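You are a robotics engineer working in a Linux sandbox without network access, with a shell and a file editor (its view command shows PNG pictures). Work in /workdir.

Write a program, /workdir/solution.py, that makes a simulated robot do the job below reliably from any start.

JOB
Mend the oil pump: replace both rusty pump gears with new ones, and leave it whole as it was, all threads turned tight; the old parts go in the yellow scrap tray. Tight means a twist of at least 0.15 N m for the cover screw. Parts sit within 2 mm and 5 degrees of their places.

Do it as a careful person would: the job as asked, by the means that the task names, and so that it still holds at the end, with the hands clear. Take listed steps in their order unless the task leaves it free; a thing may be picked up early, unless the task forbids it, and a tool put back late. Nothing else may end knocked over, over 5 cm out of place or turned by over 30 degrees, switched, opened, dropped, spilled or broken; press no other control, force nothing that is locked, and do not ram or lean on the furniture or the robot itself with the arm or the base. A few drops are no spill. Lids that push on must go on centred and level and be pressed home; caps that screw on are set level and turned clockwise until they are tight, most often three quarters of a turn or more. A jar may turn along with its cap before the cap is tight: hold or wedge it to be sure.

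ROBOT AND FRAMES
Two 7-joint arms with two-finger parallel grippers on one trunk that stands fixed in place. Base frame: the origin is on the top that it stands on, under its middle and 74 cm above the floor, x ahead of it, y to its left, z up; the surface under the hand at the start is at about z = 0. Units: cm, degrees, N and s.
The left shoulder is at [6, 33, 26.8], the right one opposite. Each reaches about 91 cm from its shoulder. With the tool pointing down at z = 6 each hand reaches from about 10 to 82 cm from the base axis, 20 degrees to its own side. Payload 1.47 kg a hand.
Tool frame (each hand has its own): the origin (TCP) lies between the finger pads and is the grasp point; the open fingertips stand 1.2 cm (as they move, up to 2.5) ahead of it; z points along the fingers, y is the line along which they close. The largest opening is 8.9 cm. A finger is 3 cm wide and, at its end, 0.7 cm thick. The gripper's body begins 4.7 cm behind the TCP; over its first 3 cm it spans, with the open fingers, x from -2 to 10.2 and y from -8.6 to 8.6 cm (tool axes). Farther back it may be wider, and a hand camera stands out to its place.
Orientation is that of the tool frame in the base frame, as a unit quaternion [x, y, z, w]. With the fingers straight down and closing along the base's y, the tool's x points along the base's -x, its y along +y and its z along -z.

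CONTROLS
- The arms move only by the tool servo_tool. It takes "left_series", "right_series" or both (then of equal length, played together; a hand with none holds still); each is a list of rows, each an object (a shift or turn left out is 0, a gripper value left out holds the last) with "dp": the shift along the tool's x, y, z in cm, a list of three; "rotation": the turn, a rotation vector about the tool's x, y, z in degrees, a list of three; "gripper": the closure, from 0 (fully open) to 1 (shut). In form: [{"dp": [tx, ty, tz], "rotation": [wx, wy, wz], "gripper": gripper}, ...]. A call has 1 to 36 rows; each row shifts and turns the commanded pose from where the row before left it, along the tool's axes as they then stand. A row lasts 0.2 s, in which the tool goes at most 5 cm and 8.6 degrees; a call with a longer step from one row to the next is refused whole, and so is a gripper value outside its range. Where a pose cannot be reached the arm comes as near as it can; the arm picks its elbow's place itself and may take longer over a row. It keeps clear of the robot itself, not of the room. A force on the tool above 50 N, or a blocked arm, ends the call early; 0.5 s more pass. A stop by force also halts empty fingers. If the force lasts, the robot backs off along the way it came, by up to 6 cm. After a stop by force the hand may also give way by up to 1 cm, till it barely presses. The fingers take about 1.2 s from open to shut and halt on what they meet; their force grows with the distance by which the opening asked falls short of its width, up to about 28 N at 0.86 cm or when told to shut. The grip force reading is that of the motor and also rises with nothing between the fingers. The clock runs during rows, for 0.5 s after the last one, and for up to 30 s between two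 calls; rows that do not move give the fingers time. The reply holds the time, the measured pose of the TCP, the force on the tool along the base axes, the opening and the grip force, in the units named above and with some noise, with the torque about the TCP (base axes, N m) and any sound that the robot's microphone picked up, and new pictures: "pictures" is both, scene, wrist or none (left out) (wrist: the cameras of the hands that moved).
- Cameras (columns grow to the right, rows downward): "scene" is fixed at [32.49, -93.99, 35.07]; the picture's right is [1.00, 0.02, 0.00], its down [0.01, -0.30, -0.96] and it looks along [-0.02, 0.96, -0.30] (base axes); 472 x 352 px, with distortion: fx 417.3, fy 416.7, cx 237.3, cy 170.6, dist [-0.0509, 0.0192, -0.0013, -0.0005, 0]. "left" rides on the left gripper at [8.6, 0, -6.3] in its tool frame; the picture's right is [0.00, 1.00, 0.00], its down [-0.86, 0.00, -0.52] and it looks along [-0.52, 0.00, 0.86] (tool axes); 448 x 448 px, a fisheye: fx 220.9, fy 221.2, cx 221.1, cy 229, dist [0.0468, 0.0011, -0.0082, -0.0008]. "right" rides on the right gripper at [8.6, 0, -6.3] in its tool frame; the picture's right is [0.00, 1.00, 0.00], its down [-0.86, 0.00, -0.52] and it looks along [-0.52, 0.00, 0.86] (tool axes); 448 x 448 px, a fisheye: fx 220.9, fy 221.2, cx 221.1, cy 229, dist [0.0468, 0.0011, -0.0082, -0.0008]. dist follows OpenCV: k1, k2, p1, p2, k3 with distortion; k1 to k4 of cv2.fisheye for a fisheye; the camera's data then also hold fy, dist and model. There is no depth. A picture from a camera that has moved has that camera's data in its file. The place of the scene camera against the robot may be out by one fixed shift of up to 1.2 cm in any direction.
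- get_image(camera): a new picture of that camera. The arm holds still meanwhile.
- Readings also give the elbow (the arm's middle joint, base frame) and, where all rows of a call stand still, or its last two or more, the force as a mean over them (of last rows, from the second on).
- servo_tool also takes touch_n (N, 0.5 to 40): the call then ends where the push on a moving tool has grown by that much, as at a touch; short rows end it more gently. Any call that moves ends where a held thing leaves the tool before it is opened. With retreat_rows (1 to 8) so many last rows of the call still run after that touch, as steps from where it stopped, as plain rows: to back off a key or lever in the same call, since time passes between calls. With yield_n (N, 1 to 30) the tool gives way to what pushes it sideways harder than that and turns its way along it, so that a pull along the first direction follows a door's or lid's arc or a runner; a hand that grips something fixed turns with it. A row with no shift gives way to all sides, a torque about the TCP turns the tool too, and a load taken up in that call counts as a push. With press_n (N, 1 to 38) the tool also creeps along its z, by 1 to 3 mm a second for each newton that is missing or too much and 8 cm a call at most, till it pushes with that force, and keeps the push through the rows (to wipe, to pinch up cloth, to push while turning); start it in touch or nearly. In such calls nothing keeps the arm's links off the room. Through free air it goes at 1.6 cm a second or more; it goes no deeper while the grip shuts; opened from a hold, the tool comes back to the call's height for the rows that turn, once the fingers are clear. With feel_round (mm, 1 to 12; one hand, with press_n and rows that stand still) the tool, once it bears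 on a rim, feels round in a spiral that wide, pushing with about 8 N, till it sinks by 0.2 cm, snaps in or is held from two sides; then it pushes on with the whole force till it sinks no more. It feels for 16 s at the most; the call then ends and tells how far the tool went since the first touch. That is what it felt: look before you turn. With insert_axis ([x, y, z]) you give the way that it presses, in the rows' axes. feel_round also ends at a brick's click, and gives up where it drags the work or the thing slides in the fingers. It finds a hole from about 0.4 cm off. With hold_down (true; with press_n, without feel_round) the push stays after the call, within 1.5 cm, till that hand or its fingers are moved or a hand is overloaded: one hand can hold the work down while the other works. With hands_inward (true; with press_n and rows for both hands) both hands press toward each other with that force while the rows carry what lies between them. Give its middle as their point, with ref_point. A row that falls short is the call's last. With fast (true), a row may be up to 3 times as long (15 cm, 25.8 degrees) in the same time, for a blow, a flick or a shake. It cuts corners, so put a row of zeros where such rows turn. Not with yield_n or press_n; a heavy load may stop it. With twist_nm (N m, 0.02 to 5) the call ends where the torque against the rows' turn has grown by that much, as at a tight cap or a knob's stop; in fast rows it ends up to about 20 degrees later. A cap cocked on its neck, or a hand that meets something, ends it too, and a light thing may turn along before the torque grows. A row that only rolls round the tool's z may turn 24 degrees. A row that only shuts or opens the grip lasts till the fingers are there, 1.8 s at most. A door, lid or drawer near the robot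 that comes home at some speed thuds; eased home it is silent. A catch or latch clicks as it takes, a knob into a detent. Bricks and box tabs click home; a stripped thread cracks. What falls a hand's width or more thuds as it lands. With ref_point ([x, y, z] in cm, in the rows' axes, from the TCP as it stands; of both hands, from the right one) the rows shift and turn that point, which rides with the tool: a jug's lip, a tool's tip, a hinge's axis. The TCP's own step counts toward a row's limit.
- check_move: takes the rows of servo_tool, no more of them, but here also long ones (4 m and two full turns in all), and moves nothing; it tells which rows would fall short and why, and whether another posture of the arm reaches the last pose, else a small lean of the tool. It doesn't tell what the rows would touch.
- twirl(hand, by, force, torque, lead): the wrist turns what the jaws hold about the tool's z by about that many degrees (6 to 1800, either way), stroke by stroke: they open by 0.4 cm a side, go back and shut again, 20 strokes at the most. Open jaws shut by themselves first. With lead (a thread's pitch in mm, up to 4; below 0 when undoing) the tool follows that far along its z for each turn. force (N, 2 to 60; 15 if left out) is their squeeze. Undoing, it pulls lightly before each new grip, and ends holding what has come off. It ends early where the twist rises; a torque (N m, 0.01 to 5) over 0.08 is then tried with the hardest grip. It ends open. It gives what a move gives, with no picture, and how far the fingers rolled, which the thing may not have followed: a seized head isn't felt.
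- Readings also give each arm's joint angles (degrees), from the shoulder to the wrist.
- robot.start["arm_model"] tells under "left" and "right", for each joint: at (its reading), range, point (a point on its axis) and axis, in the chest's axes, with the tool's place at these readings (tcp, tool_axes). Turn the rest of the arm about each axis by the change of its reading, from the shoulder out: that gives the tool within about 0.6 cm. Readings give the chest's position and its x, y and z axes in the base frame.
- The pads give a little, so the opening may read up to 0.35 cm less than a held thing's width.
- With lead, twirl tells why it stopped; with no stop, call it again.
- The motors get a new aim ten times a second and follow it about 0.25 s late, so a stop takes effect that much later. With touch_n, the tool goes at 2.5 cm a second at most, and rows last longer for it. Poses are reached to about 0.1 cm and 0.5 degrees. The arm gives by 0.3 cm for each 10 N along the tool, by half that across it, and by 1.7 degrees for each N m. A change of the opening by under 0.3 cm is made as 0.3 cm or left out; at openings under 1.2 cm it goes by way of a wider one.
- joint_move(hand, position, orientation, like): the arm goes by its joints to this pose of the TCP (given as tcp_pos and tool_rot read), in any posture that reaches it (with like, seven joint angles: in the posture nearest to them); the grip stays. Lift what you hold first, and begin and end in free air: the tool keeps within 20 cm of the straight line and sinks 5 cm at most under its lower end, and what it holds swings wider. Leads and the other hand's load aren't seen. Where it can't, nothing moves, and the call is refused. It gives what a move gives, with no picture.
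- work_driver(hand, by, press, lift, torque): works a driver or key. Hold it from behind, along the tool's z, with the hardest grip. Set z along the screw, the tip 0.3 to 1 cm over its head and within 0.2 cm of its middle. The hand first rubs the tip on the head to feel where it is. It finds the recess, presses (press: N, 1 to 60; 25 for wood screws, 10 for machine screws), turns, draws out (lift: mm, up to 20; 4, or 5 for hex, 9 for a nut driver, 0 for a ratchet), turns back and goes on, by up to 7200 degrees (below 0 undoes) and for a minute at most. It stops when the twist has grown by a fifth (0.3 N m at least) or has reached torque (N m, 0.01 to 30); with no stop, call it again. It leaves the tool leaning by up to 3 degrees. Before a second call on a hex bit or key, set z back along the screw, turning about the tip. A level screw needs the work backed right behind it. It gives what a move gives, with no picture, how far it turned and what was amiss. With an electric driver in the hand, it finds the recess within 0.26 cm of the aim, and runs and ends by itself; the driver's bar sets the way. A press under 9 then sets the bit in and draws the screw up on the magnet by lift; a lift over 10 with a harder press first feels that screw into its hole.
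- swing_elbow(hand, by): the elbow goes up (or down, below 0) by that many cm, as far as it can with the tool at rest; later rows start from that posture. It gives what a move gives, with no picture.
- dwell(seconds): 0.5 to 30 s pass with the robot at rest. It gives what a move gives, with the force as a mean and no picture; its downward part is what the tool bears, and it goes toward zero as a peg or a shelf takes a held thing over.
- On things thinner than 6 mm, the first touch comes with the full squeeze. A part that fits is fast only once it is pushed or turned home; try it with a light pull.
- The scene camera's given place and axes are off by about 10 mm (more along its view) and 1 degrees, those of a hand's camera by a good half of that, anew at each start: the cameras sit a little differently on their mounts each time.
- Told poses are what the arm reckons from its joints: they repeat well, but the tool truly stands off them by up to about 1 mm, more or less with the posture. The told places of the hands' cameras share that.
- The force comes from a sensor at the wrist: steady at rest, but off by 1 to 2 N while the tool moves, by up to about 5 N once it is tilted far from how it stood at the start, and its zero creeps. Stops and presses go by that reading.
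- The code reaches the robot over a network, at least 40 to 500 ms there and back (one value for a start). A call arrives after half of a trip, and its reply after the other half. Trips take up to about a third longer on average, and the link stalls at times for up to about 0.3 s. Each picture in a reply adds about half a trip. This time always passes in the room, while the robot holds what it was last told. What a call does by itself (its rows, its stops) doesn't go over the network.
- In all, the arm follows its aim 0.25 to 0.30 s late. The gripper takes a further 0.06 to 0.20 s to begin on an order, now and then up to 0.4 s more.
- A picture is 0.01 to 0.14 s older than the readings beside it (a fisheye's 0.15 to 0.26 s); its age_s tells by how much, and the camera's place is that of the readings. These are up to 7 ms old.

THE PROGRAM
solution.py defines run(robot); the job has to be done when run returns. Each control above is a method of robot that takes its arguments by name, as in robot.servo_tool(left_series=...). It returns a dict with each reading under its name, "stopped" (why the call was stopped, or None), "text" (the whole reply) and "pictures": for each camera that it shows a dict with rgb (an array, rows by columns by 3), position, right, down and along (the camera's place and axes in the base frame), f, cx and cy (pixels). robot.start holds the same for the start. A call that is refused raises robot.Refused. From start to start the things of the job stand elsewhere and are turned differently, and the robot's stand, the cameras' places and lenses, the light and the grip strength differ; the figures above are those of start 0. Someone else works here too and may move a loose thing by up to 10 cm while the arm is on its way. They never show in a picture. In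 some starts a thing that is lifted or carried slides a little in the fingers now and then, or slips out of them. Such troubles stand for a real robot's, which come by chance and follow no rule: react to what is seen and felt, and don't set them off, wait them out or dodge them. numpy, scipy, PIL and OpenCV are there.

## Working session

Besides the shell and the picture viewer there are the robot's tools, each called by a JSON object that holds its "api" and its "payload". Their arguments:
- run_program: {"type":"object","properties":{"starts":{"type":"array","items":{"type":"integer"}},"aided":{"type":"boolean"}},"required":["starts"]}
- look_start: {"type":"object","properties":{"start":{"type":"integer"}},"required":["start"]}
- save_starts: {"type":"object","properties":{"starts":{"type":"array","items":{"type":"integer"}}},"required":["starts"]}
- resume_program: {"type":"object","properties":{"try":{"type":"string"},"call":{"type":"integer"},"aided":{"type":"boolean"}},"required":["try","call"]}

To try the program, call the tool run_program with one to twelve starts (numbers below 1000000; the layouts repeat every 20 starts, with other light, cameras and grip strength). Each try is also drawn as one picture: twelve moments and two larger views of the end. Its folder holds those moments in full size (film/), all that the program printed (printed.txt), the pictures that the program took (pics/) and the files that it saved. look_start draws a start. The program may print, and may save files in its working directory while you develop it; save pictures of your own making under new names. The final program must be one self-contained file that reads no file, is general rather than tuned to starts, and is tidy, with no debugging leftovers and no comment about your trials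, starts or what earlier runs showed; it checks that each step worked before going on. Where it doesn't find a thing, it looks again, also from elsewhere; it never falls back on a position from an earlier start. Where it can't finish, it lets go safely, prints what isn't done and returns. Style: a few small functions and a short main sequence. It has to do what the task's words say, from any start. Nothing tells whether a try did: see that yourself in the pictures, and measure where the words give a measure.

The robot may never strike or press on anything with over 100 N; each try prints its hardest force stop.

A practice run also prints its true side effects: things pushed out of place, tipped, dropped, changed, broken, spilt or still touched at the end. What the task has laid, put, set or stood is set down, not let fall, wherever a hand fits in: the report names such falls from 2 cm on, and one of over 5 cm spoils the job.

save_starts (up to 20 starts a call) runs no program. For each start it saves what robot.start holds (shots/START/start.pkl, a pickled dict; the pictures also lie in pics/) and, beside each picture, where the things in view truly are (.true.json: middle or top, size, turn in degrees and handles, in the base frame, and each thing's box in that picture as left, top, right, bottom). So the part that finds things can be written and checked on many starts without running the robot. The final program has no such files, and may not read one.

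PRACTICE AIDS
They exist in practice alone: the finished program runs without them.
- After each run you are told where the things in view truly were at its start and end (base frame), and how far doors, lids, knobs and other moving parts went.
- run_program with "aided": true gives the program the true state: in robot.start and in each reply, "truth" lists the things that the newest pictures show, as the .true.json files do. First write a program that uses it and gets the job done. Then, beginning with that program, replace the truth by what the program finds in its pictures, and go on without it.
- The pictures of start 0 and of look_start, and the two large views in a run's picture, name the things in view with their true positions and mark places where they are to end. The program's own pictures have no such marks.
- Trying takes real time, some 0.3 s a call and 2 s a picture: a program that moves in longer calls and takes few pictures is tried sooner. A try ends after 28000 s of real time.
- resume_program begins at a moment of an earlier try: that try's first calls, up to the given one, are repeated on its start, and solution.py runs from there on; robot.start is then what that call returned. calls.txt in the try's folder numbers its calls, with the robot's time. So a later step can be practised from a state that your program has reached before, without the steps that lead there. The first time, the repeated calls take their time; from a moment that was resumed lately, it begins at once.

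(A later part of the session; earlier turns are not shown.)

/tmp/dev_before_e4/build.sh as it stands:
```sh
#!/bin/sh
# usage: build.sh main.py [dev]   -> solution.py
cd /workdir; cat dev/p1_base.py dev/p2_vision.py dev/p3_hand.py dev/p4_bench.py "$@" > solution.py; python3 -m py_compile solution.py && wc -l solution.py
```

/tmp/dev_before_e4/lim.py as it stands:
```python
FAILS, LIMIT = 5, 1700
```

{"api": "run_program", "payload": {"starts": [62,74,75,76,77,78,79,80,81,86,87,107]}}

```text
start 62: the program ran to its end; ended at 800 s after 399 calls; force stops 0; side effects: none; picture: runs/040_start62/film.png
truly, at the start (base frame, cm): new pump gear middle [18.6, 29.2, 2.6], turned -151.0 degrees; new pump gear middle [27.5, 18.7, 2.6], turned -151.0 degrees; pump cover middle [27.2, 28.0, 6.1], turned -90.0 degrees; cover screw middle [23.7, 31.1, 5.4], turned -90.0 degrees; cover screw middle [30.7, 24.9, 5.4], turned -90.0 degrees; yellow scrap tray top [20.9, -5.4, 0.4], turned -118.0 degrees; leaflet middle [50.0, 35.6, 13.3], turned -93.0 degrees; red hex key middle [25.3, 47.9, 5.7], turned -62.0 degrees; gear board middle [21.6, 46.0, 1.6], turned -62.0 degrees; yellow scrap tray middle [20.9, -5.4, 1.5], turned -118.0 degrees
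truly, at the end (base frame, cm): pump cover middle [27.2, 28.0, 6.1], turned -90.0 degrees; cover screw middle [23.7, 31.1, 5.4], turned 124.0 degrees; cover screw middle [30.7, 24.9, 5.4], turned 128.0 degrees; rusty pump gear middle [22.6, -2.1, 3.0], turned -152.0 degrees; rusty pump gear middle [19.1, -8.4, 3.0], turned -131.0 degrees; yellow scrap tray top [20.9, -5.4, 0.4], turned -118.0 degrees; connecting rod middle [36.0, -73.0, 8.0], turned -90.0 degrees; new piston middle [24.0, -75.5, 2.4], turned -66.0 degrees; rod rack middle [36.0, -73.0, 5.1], turned -90.0 degrees
t 800.2 calls 399

start 74: the program ran to its end; ended at 756 s after 360 calls; force stops 0; side effects: none; picture: runs/040_start74/film.png
truly, at the start (base frame, cm): new pump gear middle [22.3, 6.0, 2.6], turned 175.0 degrees; new pump gear middle [38.6, -24.2, 2.6], turned -146.0 degrees; pump cover middle [27.2, -22.0, 6.1], turned -90.0 degrees; cover screw middle [23.7, -18.9, 5.4], turned -90.0 degrees; cover screw middle [30.7, -25.1, 5.4], turned -90.0 degrees; yellow scrap tray top [19.5, -52.2, 0.4], turned -86.0 degrees; red hex key middle [26.3, -3.0, 5.7], turned -77.0 degrees; yellow scrap tray middle [19.5, -52.2, 1.5], turned -86.0 degrees; gear board middle [22.2, -3.9, 1.6], turned -77.0 degrees; leaflet middle [59.5, -32.5, 13.3], turned -85.0 degrees
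truly, at the end (base frame, cm): new pump gear middle [27.2, -20.2, 3.7], turned 126.0 degrees; new pump gear middle [27.2, -23.8, 3.7], turned -144.0 degrees; pump cover middle [27.2, -22.0, 6.1], turned -90.0 degrees; cover screw middle [23.7, -18.9, 5.4], turned 120.0 degrees; rusty pump gear middle [19.3, -48.8, 3.0], turned -169.0 degrees; rusty pump gear middle [19.7, -55.7, 3.0], turned -149.0 degrees; yellow scrap tray top [19.5, -52.2, 0.4], turned -86.0 degrees; gudgeon pin middle [27.7, -112.0, 3.8], turned -90.0 degrees
t 755.6 calls 360

start 75: the program ran to its end; ended at 986 s after 412 calls; force stops 0; side effects: none; picture: runs/040_start75/film.png
truly, at the start (base frame, cm): new pump gear middle [10.8, -10.0, 2.6], turned -142.0 degrees; new pump gear middle [21.2, 18.0, 2.6], turned 161.0 degrees; pump cover middle [22.2, -17.0, 6.1], turned -90.0 degrees; cover screw middle [18.7, -13.9, 5.4], turned -90.0 degrees; cover screw middle [25.7, -20.1, 5.4], turned -90.0 degrees; yellow scrap tray top [27.9, -40.4, 0.4], turned -101.0 degrees; red hex key middle [41.2, -6.2, 5.7], turned -82.0 degrees; leaflet middle [57.5, -14.3, 13.3], turned -93.0 degrees; gear board middle [37.1, -6.7, 1.6], turned -82.0 degrees; yellow scrap tray middle [27.9, -40.4, 1.5], turned -101.0 degrees
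truly, at the end (base frame, cm): new pump gear middle [22.2, -18.8, 3.7], turned -180.0 degrees; new pump gear middle [22.2, -15.2, 3.7], turned 126.0 degrees; pump cover middle [22.2, -16.9, 6.1], turned -90.0 degrees; cover screw middle [18.7, -13.9, 5.4], turned 131.0 degrees; cover screw middle [25.7, -20.1, 5.4], turned 127.0 degrees; rusty pump gear middle [28.6, -37.1, 3.0], turned -153.0 degrees; rusty pump gear middle [27.3, -43.9, 3.0], turned -133.0 degrees; yellow scrap tray top [27.9, -40.4, 0.4], turned -101.0 degrees; gudgeon pin middle [22.7, -107.0, 3.8], turned -90.0 degrees; pin board middle [25.5, -107.0, 2.4], turned -90.0 degrees; connecting rod middle [31.0, -118.0, 8.0], turned -90.0 degrees
t 986.2 calls 412

start 76: the program ran to its end; ended at 1129 s after 587 calls; force stops 0; side effects: none; picture: runs/040_start76/film.png
truly, at the start (base frame, cm): new pump gear middle [18.6, 0.8, 2.6], turned 12.0 degrees; new pump gear middle [35.3, -7.3, 2.2], turned 154.0 degrees; pump cover middle [27.2, -17.0, 6.1], turned -90.0 degrees; cover screw middle [23.7, -13.9, 5.4], turned -90.0 degrees; cover screw middle [30.7, -20.1, 5.4], turned -90.0 degrees; yellow scrap tray top [27.6, -36.0, 0.4], turned -87.0 degrees; red hex key middle [43.4, -1.1, 5.7], turned -117.0 degrees; gear board middle [39.7, 0.8, 1.6], turned -117.0 degrees; leaflet middle [64.6, -14.5, 13.3], turned -91.0 degrees; yellow scrap tray middle [27.6, -36.0, 1.5], turned -87.0 degrees
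truly, at the end (base frame, cm): new pump gear middle [27.2, -15.2, 3.7], turned -88.0 degrees; new pump gear middle [27.2, -18.8, 3.7], turned 109.0 degrees; pump cover middle [27.2, -17.0, 6.1], turned -90.0 degrees; cover screw middle [23.7, -13.9, 5.4], turned 117.0 degrees; cover screw middle [30.7, -20.1, 5.4], turned 120.0 degrees; rusty pump gear middle [27.6, -32.4, 3.0], turned -123.0 degrees; rusty pump gear middle [28.0, -39.4, 3.0], turned -117.0 degrees; yellow scrap tray top [27.6, -36.0, 0.4], turned -87.0 degrees; gudgeon pin middle [27.7, -107.0, 3.8], turned -90.0 degrees; pin board middle [30.5, -107.0, 2.4], turned -90.0 degrees
fit_gear: the fingers did not get hold of a part
t 1128.5 calls 587

start 77: the program ran to its end; ended at 988 s after 427 calls; force stops 0; side effects: none; picture: runs/040_start77/film.png
truly, at the start (base frame, cm): new pump gear middle [17.4, 18.6, 2.6], turned 122.0 degrees; new pump gear middle [20.0, 32.4, 2.6], turned -124.0 degrees; pump cover middle [27.2, 8.0, 6.1], turned -90.0 degrees; cover screw middle [23.7, 11.1, 5.4], turned -90.0 degrees; cover screw middle [30.7, 4.9, 5.4], turned -90.0 degrees; yellow scrap tray top [29.9, -22.0, 0.4], turned -69.0 degrees; red hex key middle [42.4, 27.0, 5.7], turned -85.0 degrees; gear board middle [38.2, 26.6, 1.6], turned -85.0 degrees; leaflet middle [62.0, -0.8, 13.3], turned -90.0 degrees; yellow scrap tray middle [29.9, -22.0, 1.5], turned -69.0 degrees
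truly, at the end (base frame, cm): pump cover middle [27.2, 8.0, 6.1], turned -90.0 degrees; cover screw middle [23.7, 11.1, 5.4], turned 125.0 degrees; cover screw middle [30.7, 4.9, 5.4], turned 125.0 degrees; rusty pump gear middle [28.6, -18.8, 3.0], turned -123.0 degrees; rusty pump gear middle [31.1, -25.3, 3.0], turned -118.0 degrees; yellow scrap tray top [29.9, -22.0, 0.4], turned -69.0 degrees; connecting rod middle [36.0, -93.0, 8.0], turned -90.0 degrees; gudgeon pin middle [27.7, -82.0, 3.8], turned -90.0 degrees; new piston middle [24.0, -95.5, 2.4], turned -66.0 degrees; rod rack middle [36.0, -93.0, 5.1], turned -90.0 degrees; pin board middle [30.5, -82.0, 2.4], turned -90.0 degrees
t 988.2 calls 427

start 78: the program ran to its end; ended at 1100 s after 530 calls; force stops 0; side effects: none; picture: runs/040_start78/film.png
truly, at the start (base frame, cm): new pump gear middle [25.2, 21.6, 2.2], turned 148.0 degrees; new pump gear middle [23.3, -2.7, 2.6], turned -110.0 degrees; pump cover middle [27.2, -12.0, 6.1], turned -90.0 degrees; cover screw middle [23.7, -8.9, 5.4], turned -90.0 degrees; cover screw middle [30.7, -15.1, 5.4], turned -90.0 degrees; yellow scrap tray top [28.4, -40.0, 0.4], turned -126.0 degrees; leaflet middle [54.2, -5.5, 13.3], turned -94.0 degrees; red hex key middle [29.6, 11.3, 5.7], turned -102.0 degrees; yellow scrap tray middle [28.4, -40.0, 1.5], turned -126.0 degrees; gear board middle [25.5, 12.2, 1.6], turned -102.0 degrees
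truly, at the end (base frame, cm): new pump gear middle [27.2, -13.8, 3.7], turned 109.0 degrees; new pump gear middle [27.2, -10.2, 3.7], turned -125.0 degrees; pump cover middle [27.1, -12.1, 6.1], turned -90.0 degrees; cover screw middle [23.7, -8.9, 5.4], turned 0.0 degrees; cover screw middle [30.7, -15.1, 5.4], turned -101.0 degrees; rusty pump gear middle [30.5, -37.2, 3.0], turned -152.0 degrees; rusty pump gear middle [26.4, -42.7, 3.0], turned -145.0 degrees; yellow scrap tray top [28.4, -40.0, 0.4], turned -126.0 degrees; gudgeon pin middle [27.7, -102.0, 3.8], turned -90.0 degrees; pin board middle [30.5, -102.0, 2.4], turned -90.0 degrees; connecting rod middle [36.0, -113.0, 8.0], turned -90.0 degrees
lift_cover: a part did not come free
t 1100.2 calls 530

start 79: the program ran to its end; ended at 717 s after 350 calls; force stops 0; side effects: none; picture: runs/040_start79/film.png
truly, at the start (base frame, cm): new pump gear middle [15.1, 3.4, 2.6], turned -162.0 degrees; new pump gear middle [31.3, 1.1, 2.6], turned 33.0 degrees; pump cover middle [22.2, -7.0, 6.1], turned -90.0 degrees; cover screw middle [18.7, -3.9, 5.4], turned -90.0 degrees; cover screw middle [25.7, -10.1, 5.4], turned -90.0 degrees; yellow scrap tray top [25.3, -35.1, 0.4], turned -110.0 degrees; leaflet middle [47.8, 1.2, 13.3], turned -95.0 degrees; red hex key middle [28.9, 19.0, 5.7], turned -88.0 degrees; gear board middle [24.7, 18.9, 1.6], turned -88.0 degrees; yellow scrap tray middle [25.3, -35.1, 1.5], turned -110.0 degrees
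truly, at the end (base frame, cm): new pump gear middle [22.2, -8.8, 3.7], turned -180.0 degrees; new pump gear middle [22.2, -5.2, 3.7], turned 54.0 degrees; pump cover middle [22.2, -7.1, 6.1], turned -90.0 degrees; cover screw middle [18.7, -3.9, 5.4], turned 101.0 degrees; cover screw middle [25.7, -10.1, 5.4], turned 117.0 degrees; rusty pump gear middle [26.7, -31.8, 3.0], turned -154.0 degrees; rusty pump gear middle [24.2, -38.4, 3.0], turned -147.0 degrees; yellow scrap tray top [25.3, -35.1, 0.4], turned -110.0 degrees; gudgeon pin middle [22.7, -97.0, 3.8], turned -90.0 degrees; connecting rod middle [31.0, -108.0, 8.0], turned -90.0 degrees; pin board middle [25.5, -97.0, 2.4], turned -90.0 degrees; rod rack middle [31.0, -108.0, 5.1], turned -90.0 degrees; new piston middle [19.0, -110.5, 2.4], turned -66.0 degrees
t 716.8 calls 350

start 80: the program ran to its end; ended at 1192 s after 529 calls; force stops 0; side effects: none; picture: runs/040_start80/film.png
truly, at the start (base frame, cm): new pump gear middle [19.2, 23.2, 2.6], turned 179.0 degrees; new pump gear middle [19.8, -0.7, 2.6], turned 132.0 degrees; pump cover middle [27.2, -12.0, 6.1], turned -90.0 degrees; cover screw middle [23.7, -8.9, 5.4], turned -90.0 degrees; cover screw middle [30.7, -15.1, 5.4], turned -90.0 degrees; yellow scrap tray top [28.1, -35.9, 0.4], turned -52.0 degrees; leaflet middle [58.1, -21.6, 13.3], turned -71.0 degrees; yellow scrap tray middle [28.1, -35.9, 1.5], turned -52.0 degrees; red hex key middle [24.8, 15.6, 5.7], turned -63.0 degrees; gear board middle [21.0, 13.7, 1.6], turned -63.0 degrees
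truly, at the end (base frame, cm): pump cover middle [27.2, -12.1, 6.1], turned -89.0 degrees; cover screw middle [23.7, -8.9, 5.4], turned -11.0 degrees; cover screw middle [30.7, -15.1, 5.4], turned 2.0 degrees; rusty pump gear middle [25.9, -33.1, 3.0], turned -138.0 degrees; rusty pump gear middle [30.1, -38.6, 3.0], turned -132.0 degrees; yellow scrap tray top [28.1, -35.9, 0.4], turned -52.0 degrees; gudgeon pin middle [27.7, -102.0, 3.8], turned -90.0 degrees; pin board middle [30.5, -102.0, 2.4], turned -90.0 degrees; connecting rod middle [36.0, -113.0, 8.0], turned -90.0 degrees
lift_cover: a part did not come free
t 1191.7 calls 529

start 81: the program ran to its end; ended at 1059 s after 536 calls; force stops 0; side effects: none; picture: runs/040_start81/film.png
truly, at the start (base frame, cm): new pump gear middle [10.4, 17.2, 2.6], turned 26.0 degrees; new pump gear middle [35.3, 12.9, 2.6], turned -86.0 degrees; pump cover middle [22.2, 13.0, 6.1], turned -90.0 degrees; cover screw middle [18.7, 16.1, 5.4], turned -90.0 degrees; cover screw middle [25.7, 9.9, 5.4], turned -90.0 degrees; yellow scrap tray top [24.5, -14.5, 0.4], turned -98.0 degrees; leaflet middle [59.3, 16.2, 13.3], turned -87.0 degrees; red hex key middle [43.1, 31.1, 5.7], turned -93.0 degrees; gear board middle [38.9, 31.3, 1.6], turned -93.0 degrees; yellow scrap tray middle [24.5, -14.5, 1.5], turned -98.0 degrees
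truly, at the end (base frame, cm): pump cover middle [22.2, 13.0, 6.1], turned -89.0 degrees; cover screw middle [18.7, 16.1, 5.4], turned 138.0 degrees; cover screw middle [25.7, 9.9, 5.4], turned 109.0 degrees; rusty pump gear middle [25.0, -11.0, 3.0], turned -108.0 degrees; rusty pump gear middle [24.0, -18.0, 3.0], turned -89.0 degrees; yellow scrap tray top [24.5, -14.5, 0.4], turned -98.0 degrees; connecting rod middle [31.0, -88.0, 8.0], turned -90.0 degrees; new piston middle [19.0, -90.5, 2.4], turned -66.0 degrees; gudgeon pin middle [22.7, -77.0, 3.8], turned -90.0 degrees; rod rack middle [31.0, -88.0, 5.1], turned -90.0 degrees; pin board middle [25.5, -77.0, 2.4], turned -90.0 degrees
fit_gear: a part slipped out of the fingers
fit_cover: a part slipped out of the fingers
tighten_screw: a part slipped out of the fingers
t 1058.6 calls 536

start 86: the program ran to its end; ended at 836 s after 386 calls; force stops 0; side effects: none; picture: runs/040_start86/film.png
truly, at the start (base frame, cm): new pump gear middle [6.7, 9.5, 2.6], turned 24.0 degrees; new pump gear middle [29.4, -0.6, 2.6], turned 6.0 degrees; pump cover middle [17.2, -12.0, 6.1], turned -90.0 degrees; cover screw middle [13.7, -8.9, 5.4], turned -90.0 degrees; cover screw middle [20.7, -15.1, 5.4], turned -90.0 degrees; yellow scrap tray top [30.0, -43.9, 0.4], turned -88.0 degrees; leaflet middle [56.8, -10.8, 13.3], turned -90.0 degrees; red hex key middle [31.5, 9.6, 5.7], turned -89.0 degrees; yellow scrap tray middle [30.0, -43.9, 1.5], turned -88.0 degrees; gear board middle [27.3, 9.6, 1.6], turned -89.0 degrees
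truly, at the end (base frame, cm): new pump gear middle [17.2, -13.8, 3.7], turned 36.0 degrees; pump cover middle [17.2, -12.0, 6.1], turned -89.0 degrees; cover screw middle [13.7, -8.9, 5.4], turned 115.0 degrees; cover screw middle [20.7, -15.1, 5.4], turned 140.0 degrees; rusty pump gear middle [29.9, -40.4, 3.0], turned -169.0 degrees; rusty pump gear middle [30.2, -47.4, 3.0], turned -162.0 degrees; yellow scrap tray top [30.0, -43.9, 0.4], turned -88.0 degrees; gudgeon pin middle [17.7, -102.0, 3.8], turned -90.0 degrees; connecting rod middle [26.0, -113.0, 8.0], turned -90.0 degrees; pin board middle [20.5, -102.0, 2.4], turned -90.0 degrees; rod rack middle [26.0, -113.0, 5.1], turned -90.0 degrees
t 835.7 calls 386

start 87: the program ran to its end; ended at 1032 s after 577 calls; force stops 0; side effects: none; picture: runs/040_start87/film.png
truly, at the start (base frame, cm): new pump gear middle [27.1, -12.6, 2.6], turned 50.0 degrees; new pump gear middle [31.8, -27.9, 2.6], turned 125.0 degrees; pump cover middle [22.2, -22.0, 6.1], turned -90.0 degrees; cover screw middle [18.7, -18.9, 5.4], turned -90.0 degrees; cover screw middle [25.7, -25.1, 5.4], turned -90.0 degrees; yellow scrap tray top [31.8, -43.7, 0.4], turned -109.0 degrees; yellow scrap tray middle [31.8, -43.7, 1.5], turned -109.0 degrees; leaflet middle [57.3, -28.2, 13.3], turned -98.0 degrees; red hex key middle [23.3, 3.8, 5.7], turned -61.0 degrees; gear board middle [19.6, 1.7, 1.6], turned -61.0 degrees
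truly, at the end (base frame, cm): new pump gear middle [22.2, -20.2, 3.7], turned -53.0 degrees; pump cover middle [22.1, -22.0, 6.1], turned -90.0 degrees; cover screw middle [18.7, -18.9, 5.4], turned 128.0 degrees; cover screw middle [25.7, -25.1, 5.4], turned 128.0 degrees; rusty pump gear middle [33.0, -40.3, 3.0], turned -138.0 degrees; rusty pump gear middle [30.7, -47.0, 3.0], turned -132.0 degrees; yellow scrap tray top [31.8, -43.7, 0.4], turned -109.0 degrees; gudgeon pin middle [22.7, -112.0, 3.8], turned -90.0 degrees
fit_gear: the fingers did not get hold of a part
fit_cover: a part slipped out of the fingers
t 1032.3 calls 577

start 107: the program ran to its end; ended at 767 s after 368 calls; force stops 0; side effects: none; picture: runs/040_start107/film.png
truly, at the start (base frame, cm): new pump gear middle [27.1, -12.6, 2.6], turned 50.0 degrees; new pump gear middle [31.8, -27.9, 2.6], turned 125.0 degrees; pump cover middle [22.2, -22.0, 6.1], turned -90.0 degrees; cover screw middle [18.7, -18.9, 5.4], turned -90.0 degrees; cover screw middle [25.7, -25.1, 5.4], turned -90.0 degrees; yellow scrap tray top [31.8, -43.6, 0.4], turned -109.0 degrees; leaflet middle [57.3, -28.1, 13.3], turned -98.0 degrees; red hex key middle [23.3, 3.8, 5.7], turned -61.0 degrees; yellow scrap tray middle [31.8, -43.6, 1.5], turned -109.0 degrees; gear board middle [19.6, 1.7, 1.6], turned -61.0 degrees
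truly, at the end (base frame, cm): new pump gear middle [22.2, -20.2, 3.7], turned 54.0 degrees; pump cover middle [22.2, -22.1, 6.1], turned -89.0 degrees; cover screw middle [18.7, -18.9, 5.4], turned 121.0 degrees; cover screw middle [25.7, -25.1, 5.4], turned 121.0 degrees; rusty pump gear middle [33.0, -40.2, 3.0], turned -137.0 degrees; rusty pump gear middle [30.7, -47.0, 3.0], turned -86.0 degrees; gudgeon pin middle [22.7, -112.0, 3.8], turned -90.0 degrees
t 766.8 calls 368
```

```bash
cd /workdir; for s in 62 74 75 76 77 78 79 80 81 86 87 107; do echo "== $s"; grep -hE "work_|twist_nm|> tighten" runs/040_start$s/log.txt | sed -e 's/^ *\([0-9]*\)\.[0-9] #\([0-9]*\) */\1 /' -e "s/work_ . 0 {[^}]*}/W/" -e "s/servo . 20 {[^}]*}/T/" -e 's/ w [0-9.]* F \[[^]]*\]//' -e 's/J7.*Q \[[^]]*\]//' -e 's/> tighten_screw/S/' -e 's/stopped: the twist has grown/TW/' | cut -c1-190 | tr '\n' '|'; echo; done | cut -c1-1100
```

```text
== 62
669 S  0|722 W [30.52,24.93,16.99] h4.0 Tz 0.00  turned: 3.0 / TW|724 S  1|774 W [23.74,31.36,17.00] h0.3 Tz -0.01  turned: 4.0 / TW|
== 74
628 S  0|684 W [30.53,-24.92,16.95] h-17.4 Tz 0.00  turned: 20.0 / TW|686 S  1|714 W [23.60,-18.88,16.95] h54.5 Tz -0.01  turned: 4.0 / TW|
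== 75
792 S  0|890 W [25.35,-19.93,17.44] h203.8 Tz 0.01  turned: 0.0 / stopped: the bit has found no recess|895 T [25.34,-19.90,17.44] h164.1 Tz 0.02  |923 W [25.87,-20.15,16.96] h2.6 Tz 0.01  turned: 51.0 / TW|926 S  1|954 W [18.55,-14.37,16.92] h68.7 Tz 0.01  turned: 18.0 / TW|
== 76
1020 S  0|1068 W [30.90,-20.12,17.03] h54.6 Tz 0.01  turned: 4.0 / TW|1070 S  1|1097 W [23.70,-13.92,17.00] h53.4 Tz 0.00  turned: 4.0 / TW|
== 77
868 S  0|928 W [30.64,4.93,16.93] h-61.1 Tz 0.00  turned: 4.0 / TW|930 S  1|960 W [23.70,11.19,16.94] h-60.3 Tz 0.01  turned: 4.0 / TW|
== 78
997 S  0|1046 W [30.67,-15.10,17.00] h72.4 Tz 0.00  turned: 0.0 / TW|1049 S  1|1073 W [23.63,-8.95,16.99] h55.2 Tz 0.01  turned: 4.0 / TW|
== 79
613 S  0|660 W [25.62,-10.17,16.99] h53.0 Tz -0.01  turned: 4.0 / TW|663 S  1|689 W [18.49,-3.87,16.97] h98.9 Tz -0.01  turned: 3.0 / TW|
== 80
922 S  0|988 W [30.76,-14.97,17.10] h-60.4 Tz 0.01  turned: 4.0 / TW|990 S  1|1059 W [23.04,-8.79,17.57] h-68.2 Tz 0.00  turned: 0.0 / stopped: the bit has found no recess|1064 T [23.06,-8.80,17.57] h251.8 Tz 0.01  |1122 W [22.64,-7.93,17.29] h160.8 Tz 0.00  turned: 586.0 / stopped: it turns freely and follows no thread|1126 T [22.65,-7.91,17.33] h120.9 Tz 0.00  |1151 W [23.71,-8.88,17.06] h-74.3 Tz 0.01  turned: 4.0 / TW|
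== 81
879 S  0|906 S  0|985 W [25.70,9.80,17.08] h-16.9 Tz -0.01  turned: 4.0 / TW|988 S  1|1014 W [18.70,16.13,17.07] h-46.8 Tz 0.00  turned: 4.0 / TW|
== 86
722 S  0|777 W [20.83,-15.17,17.04] h76.9 Tz 0.00  turned: 3.0 / TW|780 S  1|807 W [13.68,-8.84,17.03] h52.7 Tz 0.00  turned: 3.0 / TW|
== 87
926 S  0|977 W [25.60,-25.10,17.06] h4.2 Tz -0.02  turned: 4.0 / TW|979 S  1|1006 W [18.72,-18.90,17.03] h64.3 Tz -0.02  turned: 3.0 / TW|
== 107
647 S  0|697 W [25.75,-25.20,17.05] h57.4 Tz 0.02  turned: 3.0 / TW|699 S  1|724 W [18.83,-18.97,17.05] h58.2 Tz 0.02  turned: 3.0 / TW|
```

```bash
cd /workdir && W=520 dev/sum 040 | grep -A1 -E "start(76|81|87|77)"; NL=1 W=150 dev/lg 040_start76 "! take Miss" 7 14; echo; NL=1 W=150 dev/lg 040_start87 "! take Miss" 7 10
```

```text
== 040_start76
197 ! fit_gear Miss('the fingers did not get hold of a part'|207 > fetch_stray|255 > snatch BY_TEETH|297 > shift_gear |301 > snatch BY_TEETH|343 > shift_gear |427 > shift_gear |495 F([ 42.14 -18.94],0.90,-14.55,0)|
--
== 040_start77
253 > shift_gear |337 F([41.94 8. ],0.90,-14.46,0)|
--
== 040_start81
256 > shift_gear |285 ! fit_gear ('a part slipped out of the fingers')|295 > fetch_stray|372 F([35.94 1.02],0.90,-0.01,0)|377 ! fit_cover ('a part slipped out of the fingers')|403 F([35.84 0.87],0.90,0.12,0)|472 ! tighten_screw ('a part slipped out of the fingers')|496 F([43.1 31. ],9.92,24.34,28.50)|
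--
== 040_start87
197 ! fit_gear Miss('the fingers did not get hold of a part'|207 > fetch_stray|291 > shift_gear |341 > shift_gear |453 F([ 37.6 -17.45],0.90,0.27,0)|458 ! fit_cover ('a part slipped out of the fingers')|484 F([ 37.69 -17.41],0.90,-2.51,0)|
#183 > find_gear 
#183 > inspect [18.5 1. ]
#191 < inspect P([18.71 0.88],3.70,12.35,0)
#191 < find_gear P([18.71 0.88],3.70,12.35,0)
#193 joint r 0 {'hand': 'right', 'position': [np.float64(23.000000000000004), np.float64(-3.5551362713290864), 36], 'orientation': [np.float64(
#194 > take BY_STUB P([18.71 0.88],3.70,12.35,0) G([18.71 0.88],6.15,75.00,0.00)
#196 r 13 t3 [18.83,0.93,5.67] h75.0 w 2.32 F [-0.20,0.40,0.20] Tz 0.01 
#197 ! take Miss('the fingers did not get hold of a part')
#197 ! insert_gear Miss('the fingers did not get hold of a part')
#197 ! fit_gear Miss('the fingers did not get hold of a part')
#197 > free_hand 
#199 > fit_gear 0
#199 > seated_gear 0 steel
#207 > insert_gear 0
#207 > find_gear 
#207 > fetch_stray 
#231 = carve list6 grey arr(71, 71, 2) arr(71, 71) 3.20 -> P([27.43 -0.99],2.83,81.74,None)
#255 = carve list6 grey arr(71, 71, 2) arr(71, 71) 3.20 -> P([27.54 -1.06],2.61,89.63,None)
#255 > clear_out P([27.54 -1.06],2.61,89.63,None)
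#255 > snatch BY_TEETH P([27.54 -1.06],2.61,89.63,None)
#256 > take BY_TEETH P([27.54 -1.06],2.61,89.63,None) G([27.54 -1.06],3.56,165.00,0)
#258 r 16 t3 [27.57,-1.05,3.52] h164.9 w 7.20 F [-0.10,0.30,0.10] Tz 0.01 

#183 > find_gear 
#183 > inspect [ 27.5 -12. ]
#189 joint r 0 {'hand': 'right', 'position': [np.float64(26.390375969012027), np.float64(-5.792784636381164), 36], 'orientation': [np.float64(0
#193 < inspect P([ 27.15 -12.65],3.70,14.31,0)
#193 < find_gear P([ 27.15 -12.65],3.70,14.31,0)
#194 > take BY_STUB P([ 27.15 -12.65],3.70,14.31,0) G([ 27.15 -12.65],6.15,45.00,0.00)
#196 r 13 t3 [27.19,-12.61,5.76] h45.0 w 2.32 F [0.20,0.00,-0.10] Tz -0.01 
#197 ! take Miss('the fingers did not get hold of a part')
#197 ! insert_gear Miss('the fingers did not get hold of a part')
#197 ! fit_gear Miss('the fingers did not get hold of a part')
#197 > free_hand 
#199 > fit_gear 0
#199 > seated_gear 0 steel
#207 > insert_gear 0
#207 > find_gear 
#207 > fetch_stray 
#221 joint r 0 {'hand': 'right', 'position': [np.float64(29.48419907886947), np.float64(-8.413572979710402), 36], 'orientation': [np.float64(0.
#233 = carve list6 grey arr(71, 71, 2) arr(71, 71) 3.20 -> P([29.97 -5.23],2.67,119.68,None)
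```

```bash
cd /workdir && for f in $(grep -l "slipped" runs/*/printed.txt); do d=$(dirname $f); grep -q "def drop" $d/solution.py || echo -n "$(basename $d):$(grep -c slipped $f) "; done; echo; dev/build.sh dev/p5_job.py dev/lim.py dev/tail.py
```

```text
019_start2:1 019_start9:1 020_start0:1 020_start16:1 025_start0:1 025_start16:1 028_start0:3 028_start2:2 037_start32:1 038_start56:1 040_start81:3 040_start87:1 
1595 solution.py
```

{"api": "run_program", "payload": {"starts": [0,2,9,16,56,81,87,123,124,125,128,130], "aided": true}}

```text
start 0: the program ran to its end; ended at 1383 s after 529 calls; force stops 0; side effects: none; picture: runs/041_start0/film.png
truly, at the start (base frame, cm): new pump gear middle [19.2, 23.3, 2.6], turned 179.0 degrees; new pump gear middle [19.8, -0.7, 2.6], turned 132.0 degrees; pump cover middle [27.2, -12.0, 6.1], turned -90.0 degrees; cover screw middle [23.7, -8.9, 5.4], turned -90.0 degrees; cover screw middle [30.7, -15.1, 5.4], turned -90.0 degrees; yellow scrap tray top [28.1, -35.9, 0.4], turned -52.0 degrees; leaflet middle [58.1, -21.6, 13.3], turned -71.0 degrees; red hex key middle [24.7, 15.6, 5.7], turned -63.0 degrees; yellow scrap tray middle [28.1, -35.9, 1.5], turned -52.0 degrees; gear board middle [21.0, 13.7, 1.6], turned -63.0 degrees
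truly, at the end (base frame, cm): pump cover middle [27.1, -12.0, 6.1], turned -90.0 degrees; cover screw middle [23.7, -8.9, 5.4], turned -21.0 degrees; cover screw middle [30.7, -15.1, 5.4], turned -12.0 degrees; rusty pump gear middle [26.0, -33.1, 3.0], turned -138.0 degrees; rusty pump gear middle [30.2, -38.7, 3.0], turned -132.0 degrees; yellow scrap tray top [28.1, -35.9, 0.4], turned -52.0 degrees; gudgeon pin middle [27.7, -102.0, 3.8], turned -90.0 degrees; pin board middle [30.5, -102.0, 2.4], turned -90.0 degrees; connecting rod middle [36.0, -113.0, 8.0], turned -90.0 degrees
lift_cover: a part slipped out of the fingers
t 1382.8 calls 529

start 2: the program ran to its end; ended at 833 s after 423 calls; force stops 0; side effects: none; picture: runs/041_start2/film.png
truly, at the start (base frame, cm): new pump gear middle [18.6, 29.2, 2.6], turned -150.0 degrees; new pump gear middle [27.5, 18.7, 2.6], turned -151.0 degrees; pump cover middle [27.2, 28.0, 6.1], turned -90.0 degrees; cover screw middle [23.7, 31.1, 5.4], turned -90.0 degrees; cover screw middle [30.7, 24.9, 5.4], turned -90.0 degrees; yellow scrap tray top [20.9, -5.4, 0.4], turned -118.0 degrees; red hex key middle [25.2, 48.0, 5.7], turned -62.0 degrees; leaflet middle [50.0, 35.6, 13.3], turned -93.0 degrees; gear board middle [21.5, 46.0, 1.6], turned -62.0 degrees; yellow scrap tray middle [20.9, -5.4, 1.5], turned -118.0 degrees
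truly, at the end (base frame, cm): pump cover middle [27.2, 27.9, 6.1], turned -89.0 degrees; cover screw middle [23.7, 31.1, 5.4], turned 126.0 degrees; cover screw middle [30.7, 24.9, 5.4], turned 116.0 degrees; rusty pump gear middle [22.7, -2.3, 3.0], turned -152.0 degrees; rusty pump gear middle [19.4, -8.5, 3.0], turned -132.0 degrees; yellow scrap tray top [20.9, -5.4, 0.4], turned -118.0 degrees; connecting rod middle [36.0, -73.0, 8.0], turned -90.0 degrees; new piston middle [24.0, -75.5, 2.4], turned -66.0 degrees; rod rack middle [36.0, -73.0, 5.1], turned -90.0 degrees
fit_cover: a part slipped out of the fingers
t 833.1 calls 423

start 9: the program ran to its end; ended at 1008 s after 535 calls; force stops 0; side effects: none; picture: runs/041_start9/film.png
truly, at the start (base frame, cm): new pump gear middle [35.6, 17.4, 2.1], turned -53.0 degrees; new pump gear middle [26.5, 42.8, 2.6], turned 31.0 degrees; pump cover middle [27.2, 8.0, 6.1], turned -90.0 degrees; cover screw middle [23.7, 11.1, 5.4], turned -90.0 degrees; cover screw middle [30.7, 4.9, 5.4], turned -90.0 degrees; yellow scrap tray top [21.9, -21.3, 0.4], turned -120.0 degrees; leaflet middle [64.5, 2.6, 13.3], turned -92.0 degrees; red hex key middle [39.2, 26.7, 5.7], turned -101.0 degrees; gear board middle [35.1, 27.5, 1.6], turned -101.0 degrees
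truly, at the end (base frame, cm): pump cover middle [27.2, 7.9, 6.1], turned -89.0 degrees; cover screw middle [23.7, 11.1, 5.4], turned 124.0 degrees; cover screw middle [30.7, 4.9, 5.4], turned 127.0 degrees; rusty pump gear middle [23.6, -18.3, 3.0], turned -107.0 degrees; rusty pump gear middle [20.0, -24.4, 3.0], turned -101.0 degrees; yellow scrap tray top [21.9, -21.3, 0.4], turned -120.0 degrees; connecting rod middle [36.0, -93.0, 8.0], turned -90.0 degrees; gudgeon pin middle [27.7, -82.0, 3.8], turned -90.0 degrees; new piston middle [24.0, -95.5, 2.4], turned -66.0 degrees; rod rack middle [36.0, -93.0, 5.1], turned -90.0 degrees; pin board middle [30.5, -82.0, 2.4], turned -90.0 degrees
fit_gear: a part slipped out of the fingers
t 1008.1 calls 535

start 16: the program ran to its end; ended at 816 s after 449 calls; force stops 0; side effects: none; picture: runs/041_start16/film.png
truly, at the start (base frame, cm): new pump gear middle [18.6, 0.8, 2.6], turned 12.0 degrees; new pump gear middle [35.3, -7.3, 2.2], turned 154.0 degrees; pump cover middle [27.2, -17.0, 6.1], turned -90.0 degrees; cover screw middle [23.7, -13.9, 5.4], turned -90.0 degrees; cover screw middle [30.7, -20.1, 5.4], turned -90.0 degrees; yellow scrap tray top [27.6, -36.0, 0.4], turned -87.0 degrees; red hex key middle [43.4, -1.1, 5.7], turned -117.0 degrees; gear board middle [39.7, 0.8, 1.6], turned -117.0 degrees; leaflet middle [64.6, -14.5, 13.3], turned -91.0 degrees; yellow scrap tray middle [27.6, -36.0, 1.5], turned -87.0 degrees
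truly, at the end (base frame, cm): new pump gear middle [27.2, -15.2, 3.7], turned -17.0 degrees; new pump gear middle [27.2, -18.8, 3.7], turned 143.0 degrees; pump cover middle [27.2, -17.0, 6.1], turned -91.0 degrees; cover screw middle [23.7, -13.9, 5.4], turned 126.0 degrees; cover screw middle [30.7, -20.1, 5.4], turned 125.0 degrees; rusty pump gear middle [27.5, -32.5, 3.0], turned -123.0 degrees; gudgeon pin middle [27.7, -107.0, 3.8], turned -90.0 degrees
fit_gear: a part slipped out of the fingers
t 815.7 calls 449

start 56: the program ran to its end; ended at 867 s after 402 calls; force stops 0; side effects: none; picture: runs/041_start56/film.png
truly, at the start (base frame, cm): new pump gear middle [18.6, 0.8, 2.6], turned 12.0 degrees; new pump gear middle [35.3, -7.3, 2.2], turned 154.0 degrees; pump cover middle [27.2, -17.0, 6.1], turned -90.0 degrees; cover screw middle [23.7, -13.9, 5.4], turned -90.0 degrees; cover screw middle [30.7, -20.1, 5.4], turned -90.0 degrees; yellow scrap tray top [27.6, -36.0, 0.4], turned -87.0 degrees; red hex key middle [43.4, -1.1, 5.7], turned -117.0 degrees; gear board middle [39.7, 0.8, 1.6], turned -117.0 degrees; leaflet middle [64.6, -14.5, 13.3], turned -91.0 degrees; yellow scrap tray middle [27.6, -36.0, 1.5], turned -87.0 degrees
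truly, at the end (base frame, cm): new pump gear middle [27.2, -15.2, 3.7], turned -19.0 degrees; new pump gear middle [27.2, -18.8, 3.7], turned 145.0 degrees; pump cover middle [27.2, -17.0, 6.1], turned -90.0 degrees; cover screw middle [23.7, -13.9, 5.4], turned 117.0 degrees; cover screw middle [30.7, -20.1, 5.4], turned 122.0 degrees; rusty pump gear middle [27.5, -32.6, 3.0], turned -124.0 degrees; rusty pump gear middle [27.8, -39.5, 3.0], turned -117.0 degrees; yellow scrap tray top [27.6, -36.0, 0.4], turned -87.0 degrees; gudgeon pin middle [27.7, -107.0, 3.8], turned -90.0 degrees
t 867.1 calls 402

start 81: the program ran to its end; ended at 934 s after 429 calls; force stops 0; side effects: none; picture: runs/041_start81/film.png
truly, at the start (base frame, cm): new pump gear middle [10.4, 17.2, 2.6], turned 26.0 degrees; new pump gear middle [35.3, 12.9, 2.6], turned -86.0 degrees; pump cover middle [22.2, 13.0, 6.1], turned -90.0 degrees; cover screw middle [18.7, 16.1, 5.4], turned -90.0 degrees; cover screw middle [25.7, 9.9, 5.4], turned -90.0 degrees; yellow scrap tray top [24.5, -14.5, 0.4], turned -98.0 degrees; leaflet middle [59.3, 16.2, 13.3], turned -87.0 degrees; red hex key middle [43.1, 31.1, 5.7], turned -93.0 degrees; gear board middle [38.9, 31.3, 1.6], turned -93.0 degrees; yellow scrap tray middle [24.5, -14.5, 1.5], turned -98.0 degrees
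truly, at the end (base frame, cm): pump cover middle [22.2, 13.0, 6.1], turned -88.0 degrees; cover screw middle [18.7, 16.1, 5.4], turned 118.0 degrees; cover screw middle [25.7, 9.9, 5.4], turned 105.0 degrees; rusty pump gear middle [25.1, -11.0, 3.0], turned -111.0 degrees; rusty pump gear middle [24.1, -18.1, 3.0], turned -87.0 degrees; yellow scrap tray top [24.5, -14.5, 0.4], turned -98.0 degrees; connecting rod middle [31.0, -88.0, 8.0], turned -90.0 degrees; new piston middle [19.0, -90.5, 2.4], turned -66.0 degrees; gudgeon pin middle [22.7, -77.0, 3.8], turned -90.0 degrees; rod rack middle [31.0, -88.0, 5.1], turned -90.0 degrees; pin board middle [25.5, -77.0, 2.4], turned -90.0 degrees
t 934.2 calls 429

start 87: the program ran to its end; ended at 1099 s after 510 calls; force stops 0; side effects: none; picture: runs/041_start87/film.png
truly, at the start (base frame, cm): new pump gear middle [27.1, -12.6, 2.6], turned 50.0 degrees; new pump gear middle [31.8, -27.9, 2.6], turned 125.0 degrees; pump cover middle [22.2, -22.0, 6.1], turned -90.0 degrees; cover screw middle [18.7, -18.9, 5.4], turned -90.0 degrees; cover screw middle [25.7, -25.1, 5.4], turned -90.0 degrees; yellow scrap tray top [31.8, -43.7, 0.4], turned -109.0 degrees; yellow scrap tray middle [31.8, -43.7, 1.5], turned -109.0 degrees; leaflet middle [57.3, -28.2, 13.3], turned -98.0 degrees; red hex key middle [23.3, 3.8, 5.7], turned -61.0 degrees; gear board middle [19.6, 1.7, 1.6], turned -61.0 degrees
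truly, at the end (base frame, cm): new pump gear middle [22.2, -23.8, 3.7], turned 144.0 degrees; pump cover middle [22.2, -22.0, 6.1], turned -89.0 degrees; cover screw middle [18.7, -18.9, 5.4], turned 118.0 degrees; cover screw middle [25.7, -25.1, 5.4], turned 116.0 degrees; rusty pump gear middle [33.0, -40.4, 3.0], turned -142.0 degrees; rusty pump gear middle [30.7, -47.0, 3.0], turned -146.0 degrees; yellow scrap tray top [31.8, -43.7, 0.4], turned -109.0 degrees; gudgeon pin middle [22.7, -112.0, 3.8], turned -90.0 degrees
fit_gear: the fingers did not get hold of a part
t 1098.5 calls 510

start 123: the program ran to its end; ended at 756 s after 395 calls; force stops 0; side effects: none; picture: runs/041_start123/film.png
truly, at the start (base frame, cm): new pump gear middle [32.1, 8.2, 2.6], turned -170.0 degrees; new pump gear middle [12.8, 7.8, 2.6], turned -130.0 degrees; pump cover middle [22.2, 13.0, 6.1], turned -90.0 degrees; cover screw middle [18.7, 16.1, 5.4], turned -90.0 degrees; cover screw middle [25.7, 9.9, 5.4], turned -90.0 degrees; yellow scrap tray top [14.8, -14.8, 0.4], turned -115.0 degrees; leaflet middle [54.1, 5.2, 13.3], turned -94.0 degrees; red hex key middle [35.0, 33.1, 5.7], turned -128.0 degrees; gear board middle [31.7, 35.6, 1.6], turned -128.0 degrees
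truly, at the end (base frame, cm): pump cover middle [22.2, 13.0, 6.1], turned -89.0 degrees; cover screw middle [18.7, 16.1, 5.4], turned 122.0 degrees; cover screw middle [25.7, 9.9, 5.4], turned 114.0 degrees; rusty pump gear middle [16.3, -11.7, 3.0], turned -93.0 degrees; rusty pump gear middle [13.3, -18.2, 3.0], turned -76.0 degrees; yellow scrap tray top [14.8, -14.8, 0.4], turned -115.0 degrees; connecting rod middle [31.0, -88.0, 8.0], turned -90.0 degrees; new piston middle [19.0, -90.5, 2.4], turned -66.0 degrees; gudgeon pin middle [22.7, -77.0, 3.8], turned -90.0 degrees; rod rack middle [31.0, -88.0, 5.1], turned -90.0 degrees; pin board middle [25.5, -77.0, 2.4], turned -90.0 degrees
t 756.0 calls 395

start 124: the program ran to its end; ended at 667 s after 359 calls; force stops 0; side effects: none; picture: runs/041_start124/film.png
truly, at the start (base frame, cm): new pump gear middle [38.8, -7.2, 2.6], turned 97.0 degrees; new pump gear middle [32.1, -1.4, 2.6], turned 52.0 degrees; pump cover middle [27.2, -12.0, 6.1], turned -90.0 degrees; cover screw middle [23.7, -8.9, 5.4], turned -90.0 degrees; cover screw middle [30.7, -15.1, 5.4], turned -90.0 degrees; yellow scrap tray top [40.8, -42.2, 0.4], turned -109.0 degrees; leaflet middle [62.1, -22.6, 13.3], turned -89.0 degrees; yellow scrap tray middle [40.8, -42.2, 1.5], turned -109.0 degrees; red hex key middle [24.6, 10.8, 5.7], turned -111.0 degrees; gear board middle [20.7, 12.3, 1.6], turned -111.0 degrees
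truly, at the end (base frame, cm): new pump gear middle [27.2, -13.8, 3.7], turned 109.0 degrees; new pump gear middle [27.2, -10.2, 3.7], turned 54.0 degrees; pump cover middle [27.1, -12.0, 6.1], turned -91.0 degrees; cover screw middle [23.7, -8.9, 5.4], turned 124.0 degrees; cover screw middle [30.7, -15.1, 5.4], turned 122.0 degrees; rusty pump gear middle [42.1, -38.9, 3.0], turned -138.0 degrees; rusty pump gear middle [39.7, -45.5, 3.0], turned -131.0 degrees; gudgeon pin middle [27.7, -102.0, 3.8], turned -90.0 degrees; pin board middle [30.5, -102.0, 2.4], turned -90.0 degrees; connecting rod middle [36.0, -113.0, 8.0], turned -90.0 degrees
t 667.1 calls 359

start 125: the program ran to its end; ended at 1176 s after 563 calls; force stops 0; side effects: none; picture: runs/041_start125/film.png
truly, at the start (base frame, cm): new pump gear middle [15.0, -0.3, 2.6], turned 42.0 degrees; new pump gear middle [30.2, 19.6, 2.6], turned 158.0 degrees; pump cover middle [27.2, -12.0, 6.1], turned -90.0 degrees; cover screw middle [23.7, -8.9, 5.4], turned -90.0 degrees; cover screw middle [30.7, -15.1, 5.4], turned -90.0 degrees; yellow scrap tray top [37.2, -35.8, 0.4], turned -67.0 degrees; red hex key middle [43.2, 5.1, 5.7], turned -106.0 degrees; gear board middle [39.2, 6.3, 1.6], turned -106.0 degrees; yellow scrap tray middle [37.2, -35.8, 1.5], turned -67.0 degrees; leaflet middle [61.3, -8.6, 13.3], turned -89.0 degrees
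truly, at the end (base frame, cm): new pump gear middle [27.2, -13.8, 3.7], turned 2.0 degrees; new pump gear middle [27.2, -10.2, 3.7], turned 18.0 degrees; pump cover middle [27.2, -12.0, 6.1], turned -90.0 degrees; cover screw middle [23.7, -8.9, 5.4], turned 129.0 degrees; cover screw middle [30.7, -15.1, 5.4], turned 135.0 degrees; rusty pump gear middle [36.0, -32.6, 3.0], turned -138.0 degrees; rusty pump gear middle [38.6, -39.1, 3.0], turned -118.0 degrees; yellow scrap tray top [37.2, -35.8, 0.4], turned -67.0 degrees; gudgeon pin middle [27.7, -102.0, 3.8], turned -90.0 degrees; pin board middle [30.5, -102.0, 2.4], turned -90.0 degrees; connecting rod middle [36.0, -113.0, 8.0], turned -90.0 degrees
fit_gear: the fingers did not get hold of a part
fit_gear: a part slipped out of the fingers
t 1175.8 calls 563

start 128: the program ran to its end; ended at 764 s after 366 calls; force stops 0; side effects: none; picture: runs/041_start128/film.png
truly, at the start (base frame, cm): new pump gear middle [37.1, -20.2, 2.6], turned -155.0 degrees; new pump gear middle [15.7, -5.6, 2.6], turned 161.0 degrees; pump cover middle [27.2, -22.0, 6.1], turned -90.0 degrees; cover screw middle [23.7, -18.9, 5.4], turned -90.0 degrees; cover screw middle [30.7, -25.1, 5.4], turned -90.0 degrees; yellow scrap tray top [19.4, -52.9, 0.4], turned -84.0 degrees; red hex key middle [34.8, -3.6, 5.7], turned -84.0 degrees; gear board middle [30.6, -4.1, 1.6], turned -84.0 degrees; leaflet middle [61.0, -22.5, 13.3], turned -84.0 degrees; yellow scrap tray middle [19.4, -52.9, 1.5], turned -84.0 degrees
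truly, at the end (base frame, cm): new pump gear middle [27.2, -20.2, 3.7], turned -163.0 degrees; new pump gear middle [27.2, -23.8, 3.7], turned 109.0 degrees; pump cover middle [27.2, -22.1, 6.1], turned -90.0 degrees; cover screw middle [23.7, -18.9, 5.4], turned 116.0 degrees; cover screw middle [30.7, -25.1, 5.4], turned 116.0 degrees; rusty pump gear middle [19.1, -49.5, 3.0], turned -168.0 degrees; rusty pump gear middle [19.7, -56.3, 3.0], turned -162.0 degrees; yellow scrap tray top [19.4, -52.9, 0.4], turned -84.0 degrees; gudgeon pin middle [27.7, -112.0, 3.8], turned -90.0 degrees
t 764.0 calls 366

start 130: the program ran to its end; ended at 916 s after 441 calls; force stops 0; side effects: none; picture: runs/041_start130/film.png
truly, at the start (base frame, cm): new pump gear middle [19.5, -5.2, 2.6], turned -85.0 degrees; new pump gear middle [28.2, 9.7, 2.6], turned 64.0 degrees; pump cover middle [27.2, -22.0, 6.1], turned -90.0 degrees; cover screw middle [23.7, -18.9, 5.4], turned -90.0 degrees; cover screw middle [30.7, -25.1, 5.4], turned -90.0 degrees; yellow scrap tray top [28.4, -45.0, 0.4], turned -54.0 degrees; red hex key middle [41.7, -0.7, 5.7], turned -90.0 degrees; leaflet middle [57.3, -11.2, 13.3], turned -95.0 degrees; gear board middle [37.5, -0.7, 1.6], turned -90.0 degrees; yellow scrap tray middle [28.4, -45.0, 1.5], turned -54.0 degrees
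truly, at the end (base frame, cm): new pump gear middle [27.2, -23.8, 3.7], turned -108.0 degrees; new pump gear middle [27.2, -20.2, 3.7], turned 17.0 degrees; pump cover middle [27.1, -22.0, 6.1], turned -90.0 degrees; cover screw middle [23.7, -18.9, 5.4], turned -8.0 degrees; cover screw middle [30.7, -25.1, 5.4], turned -5.0 degrees; rusty pump gear middle [30.6, -47.9, 3.0], turned -132.0 degrees; gudgeon pin middle [27.7, -112.0, 3.8], turned -90.0 degrees
lift_cover: a part did not come free
t 915.4 calls 441
```

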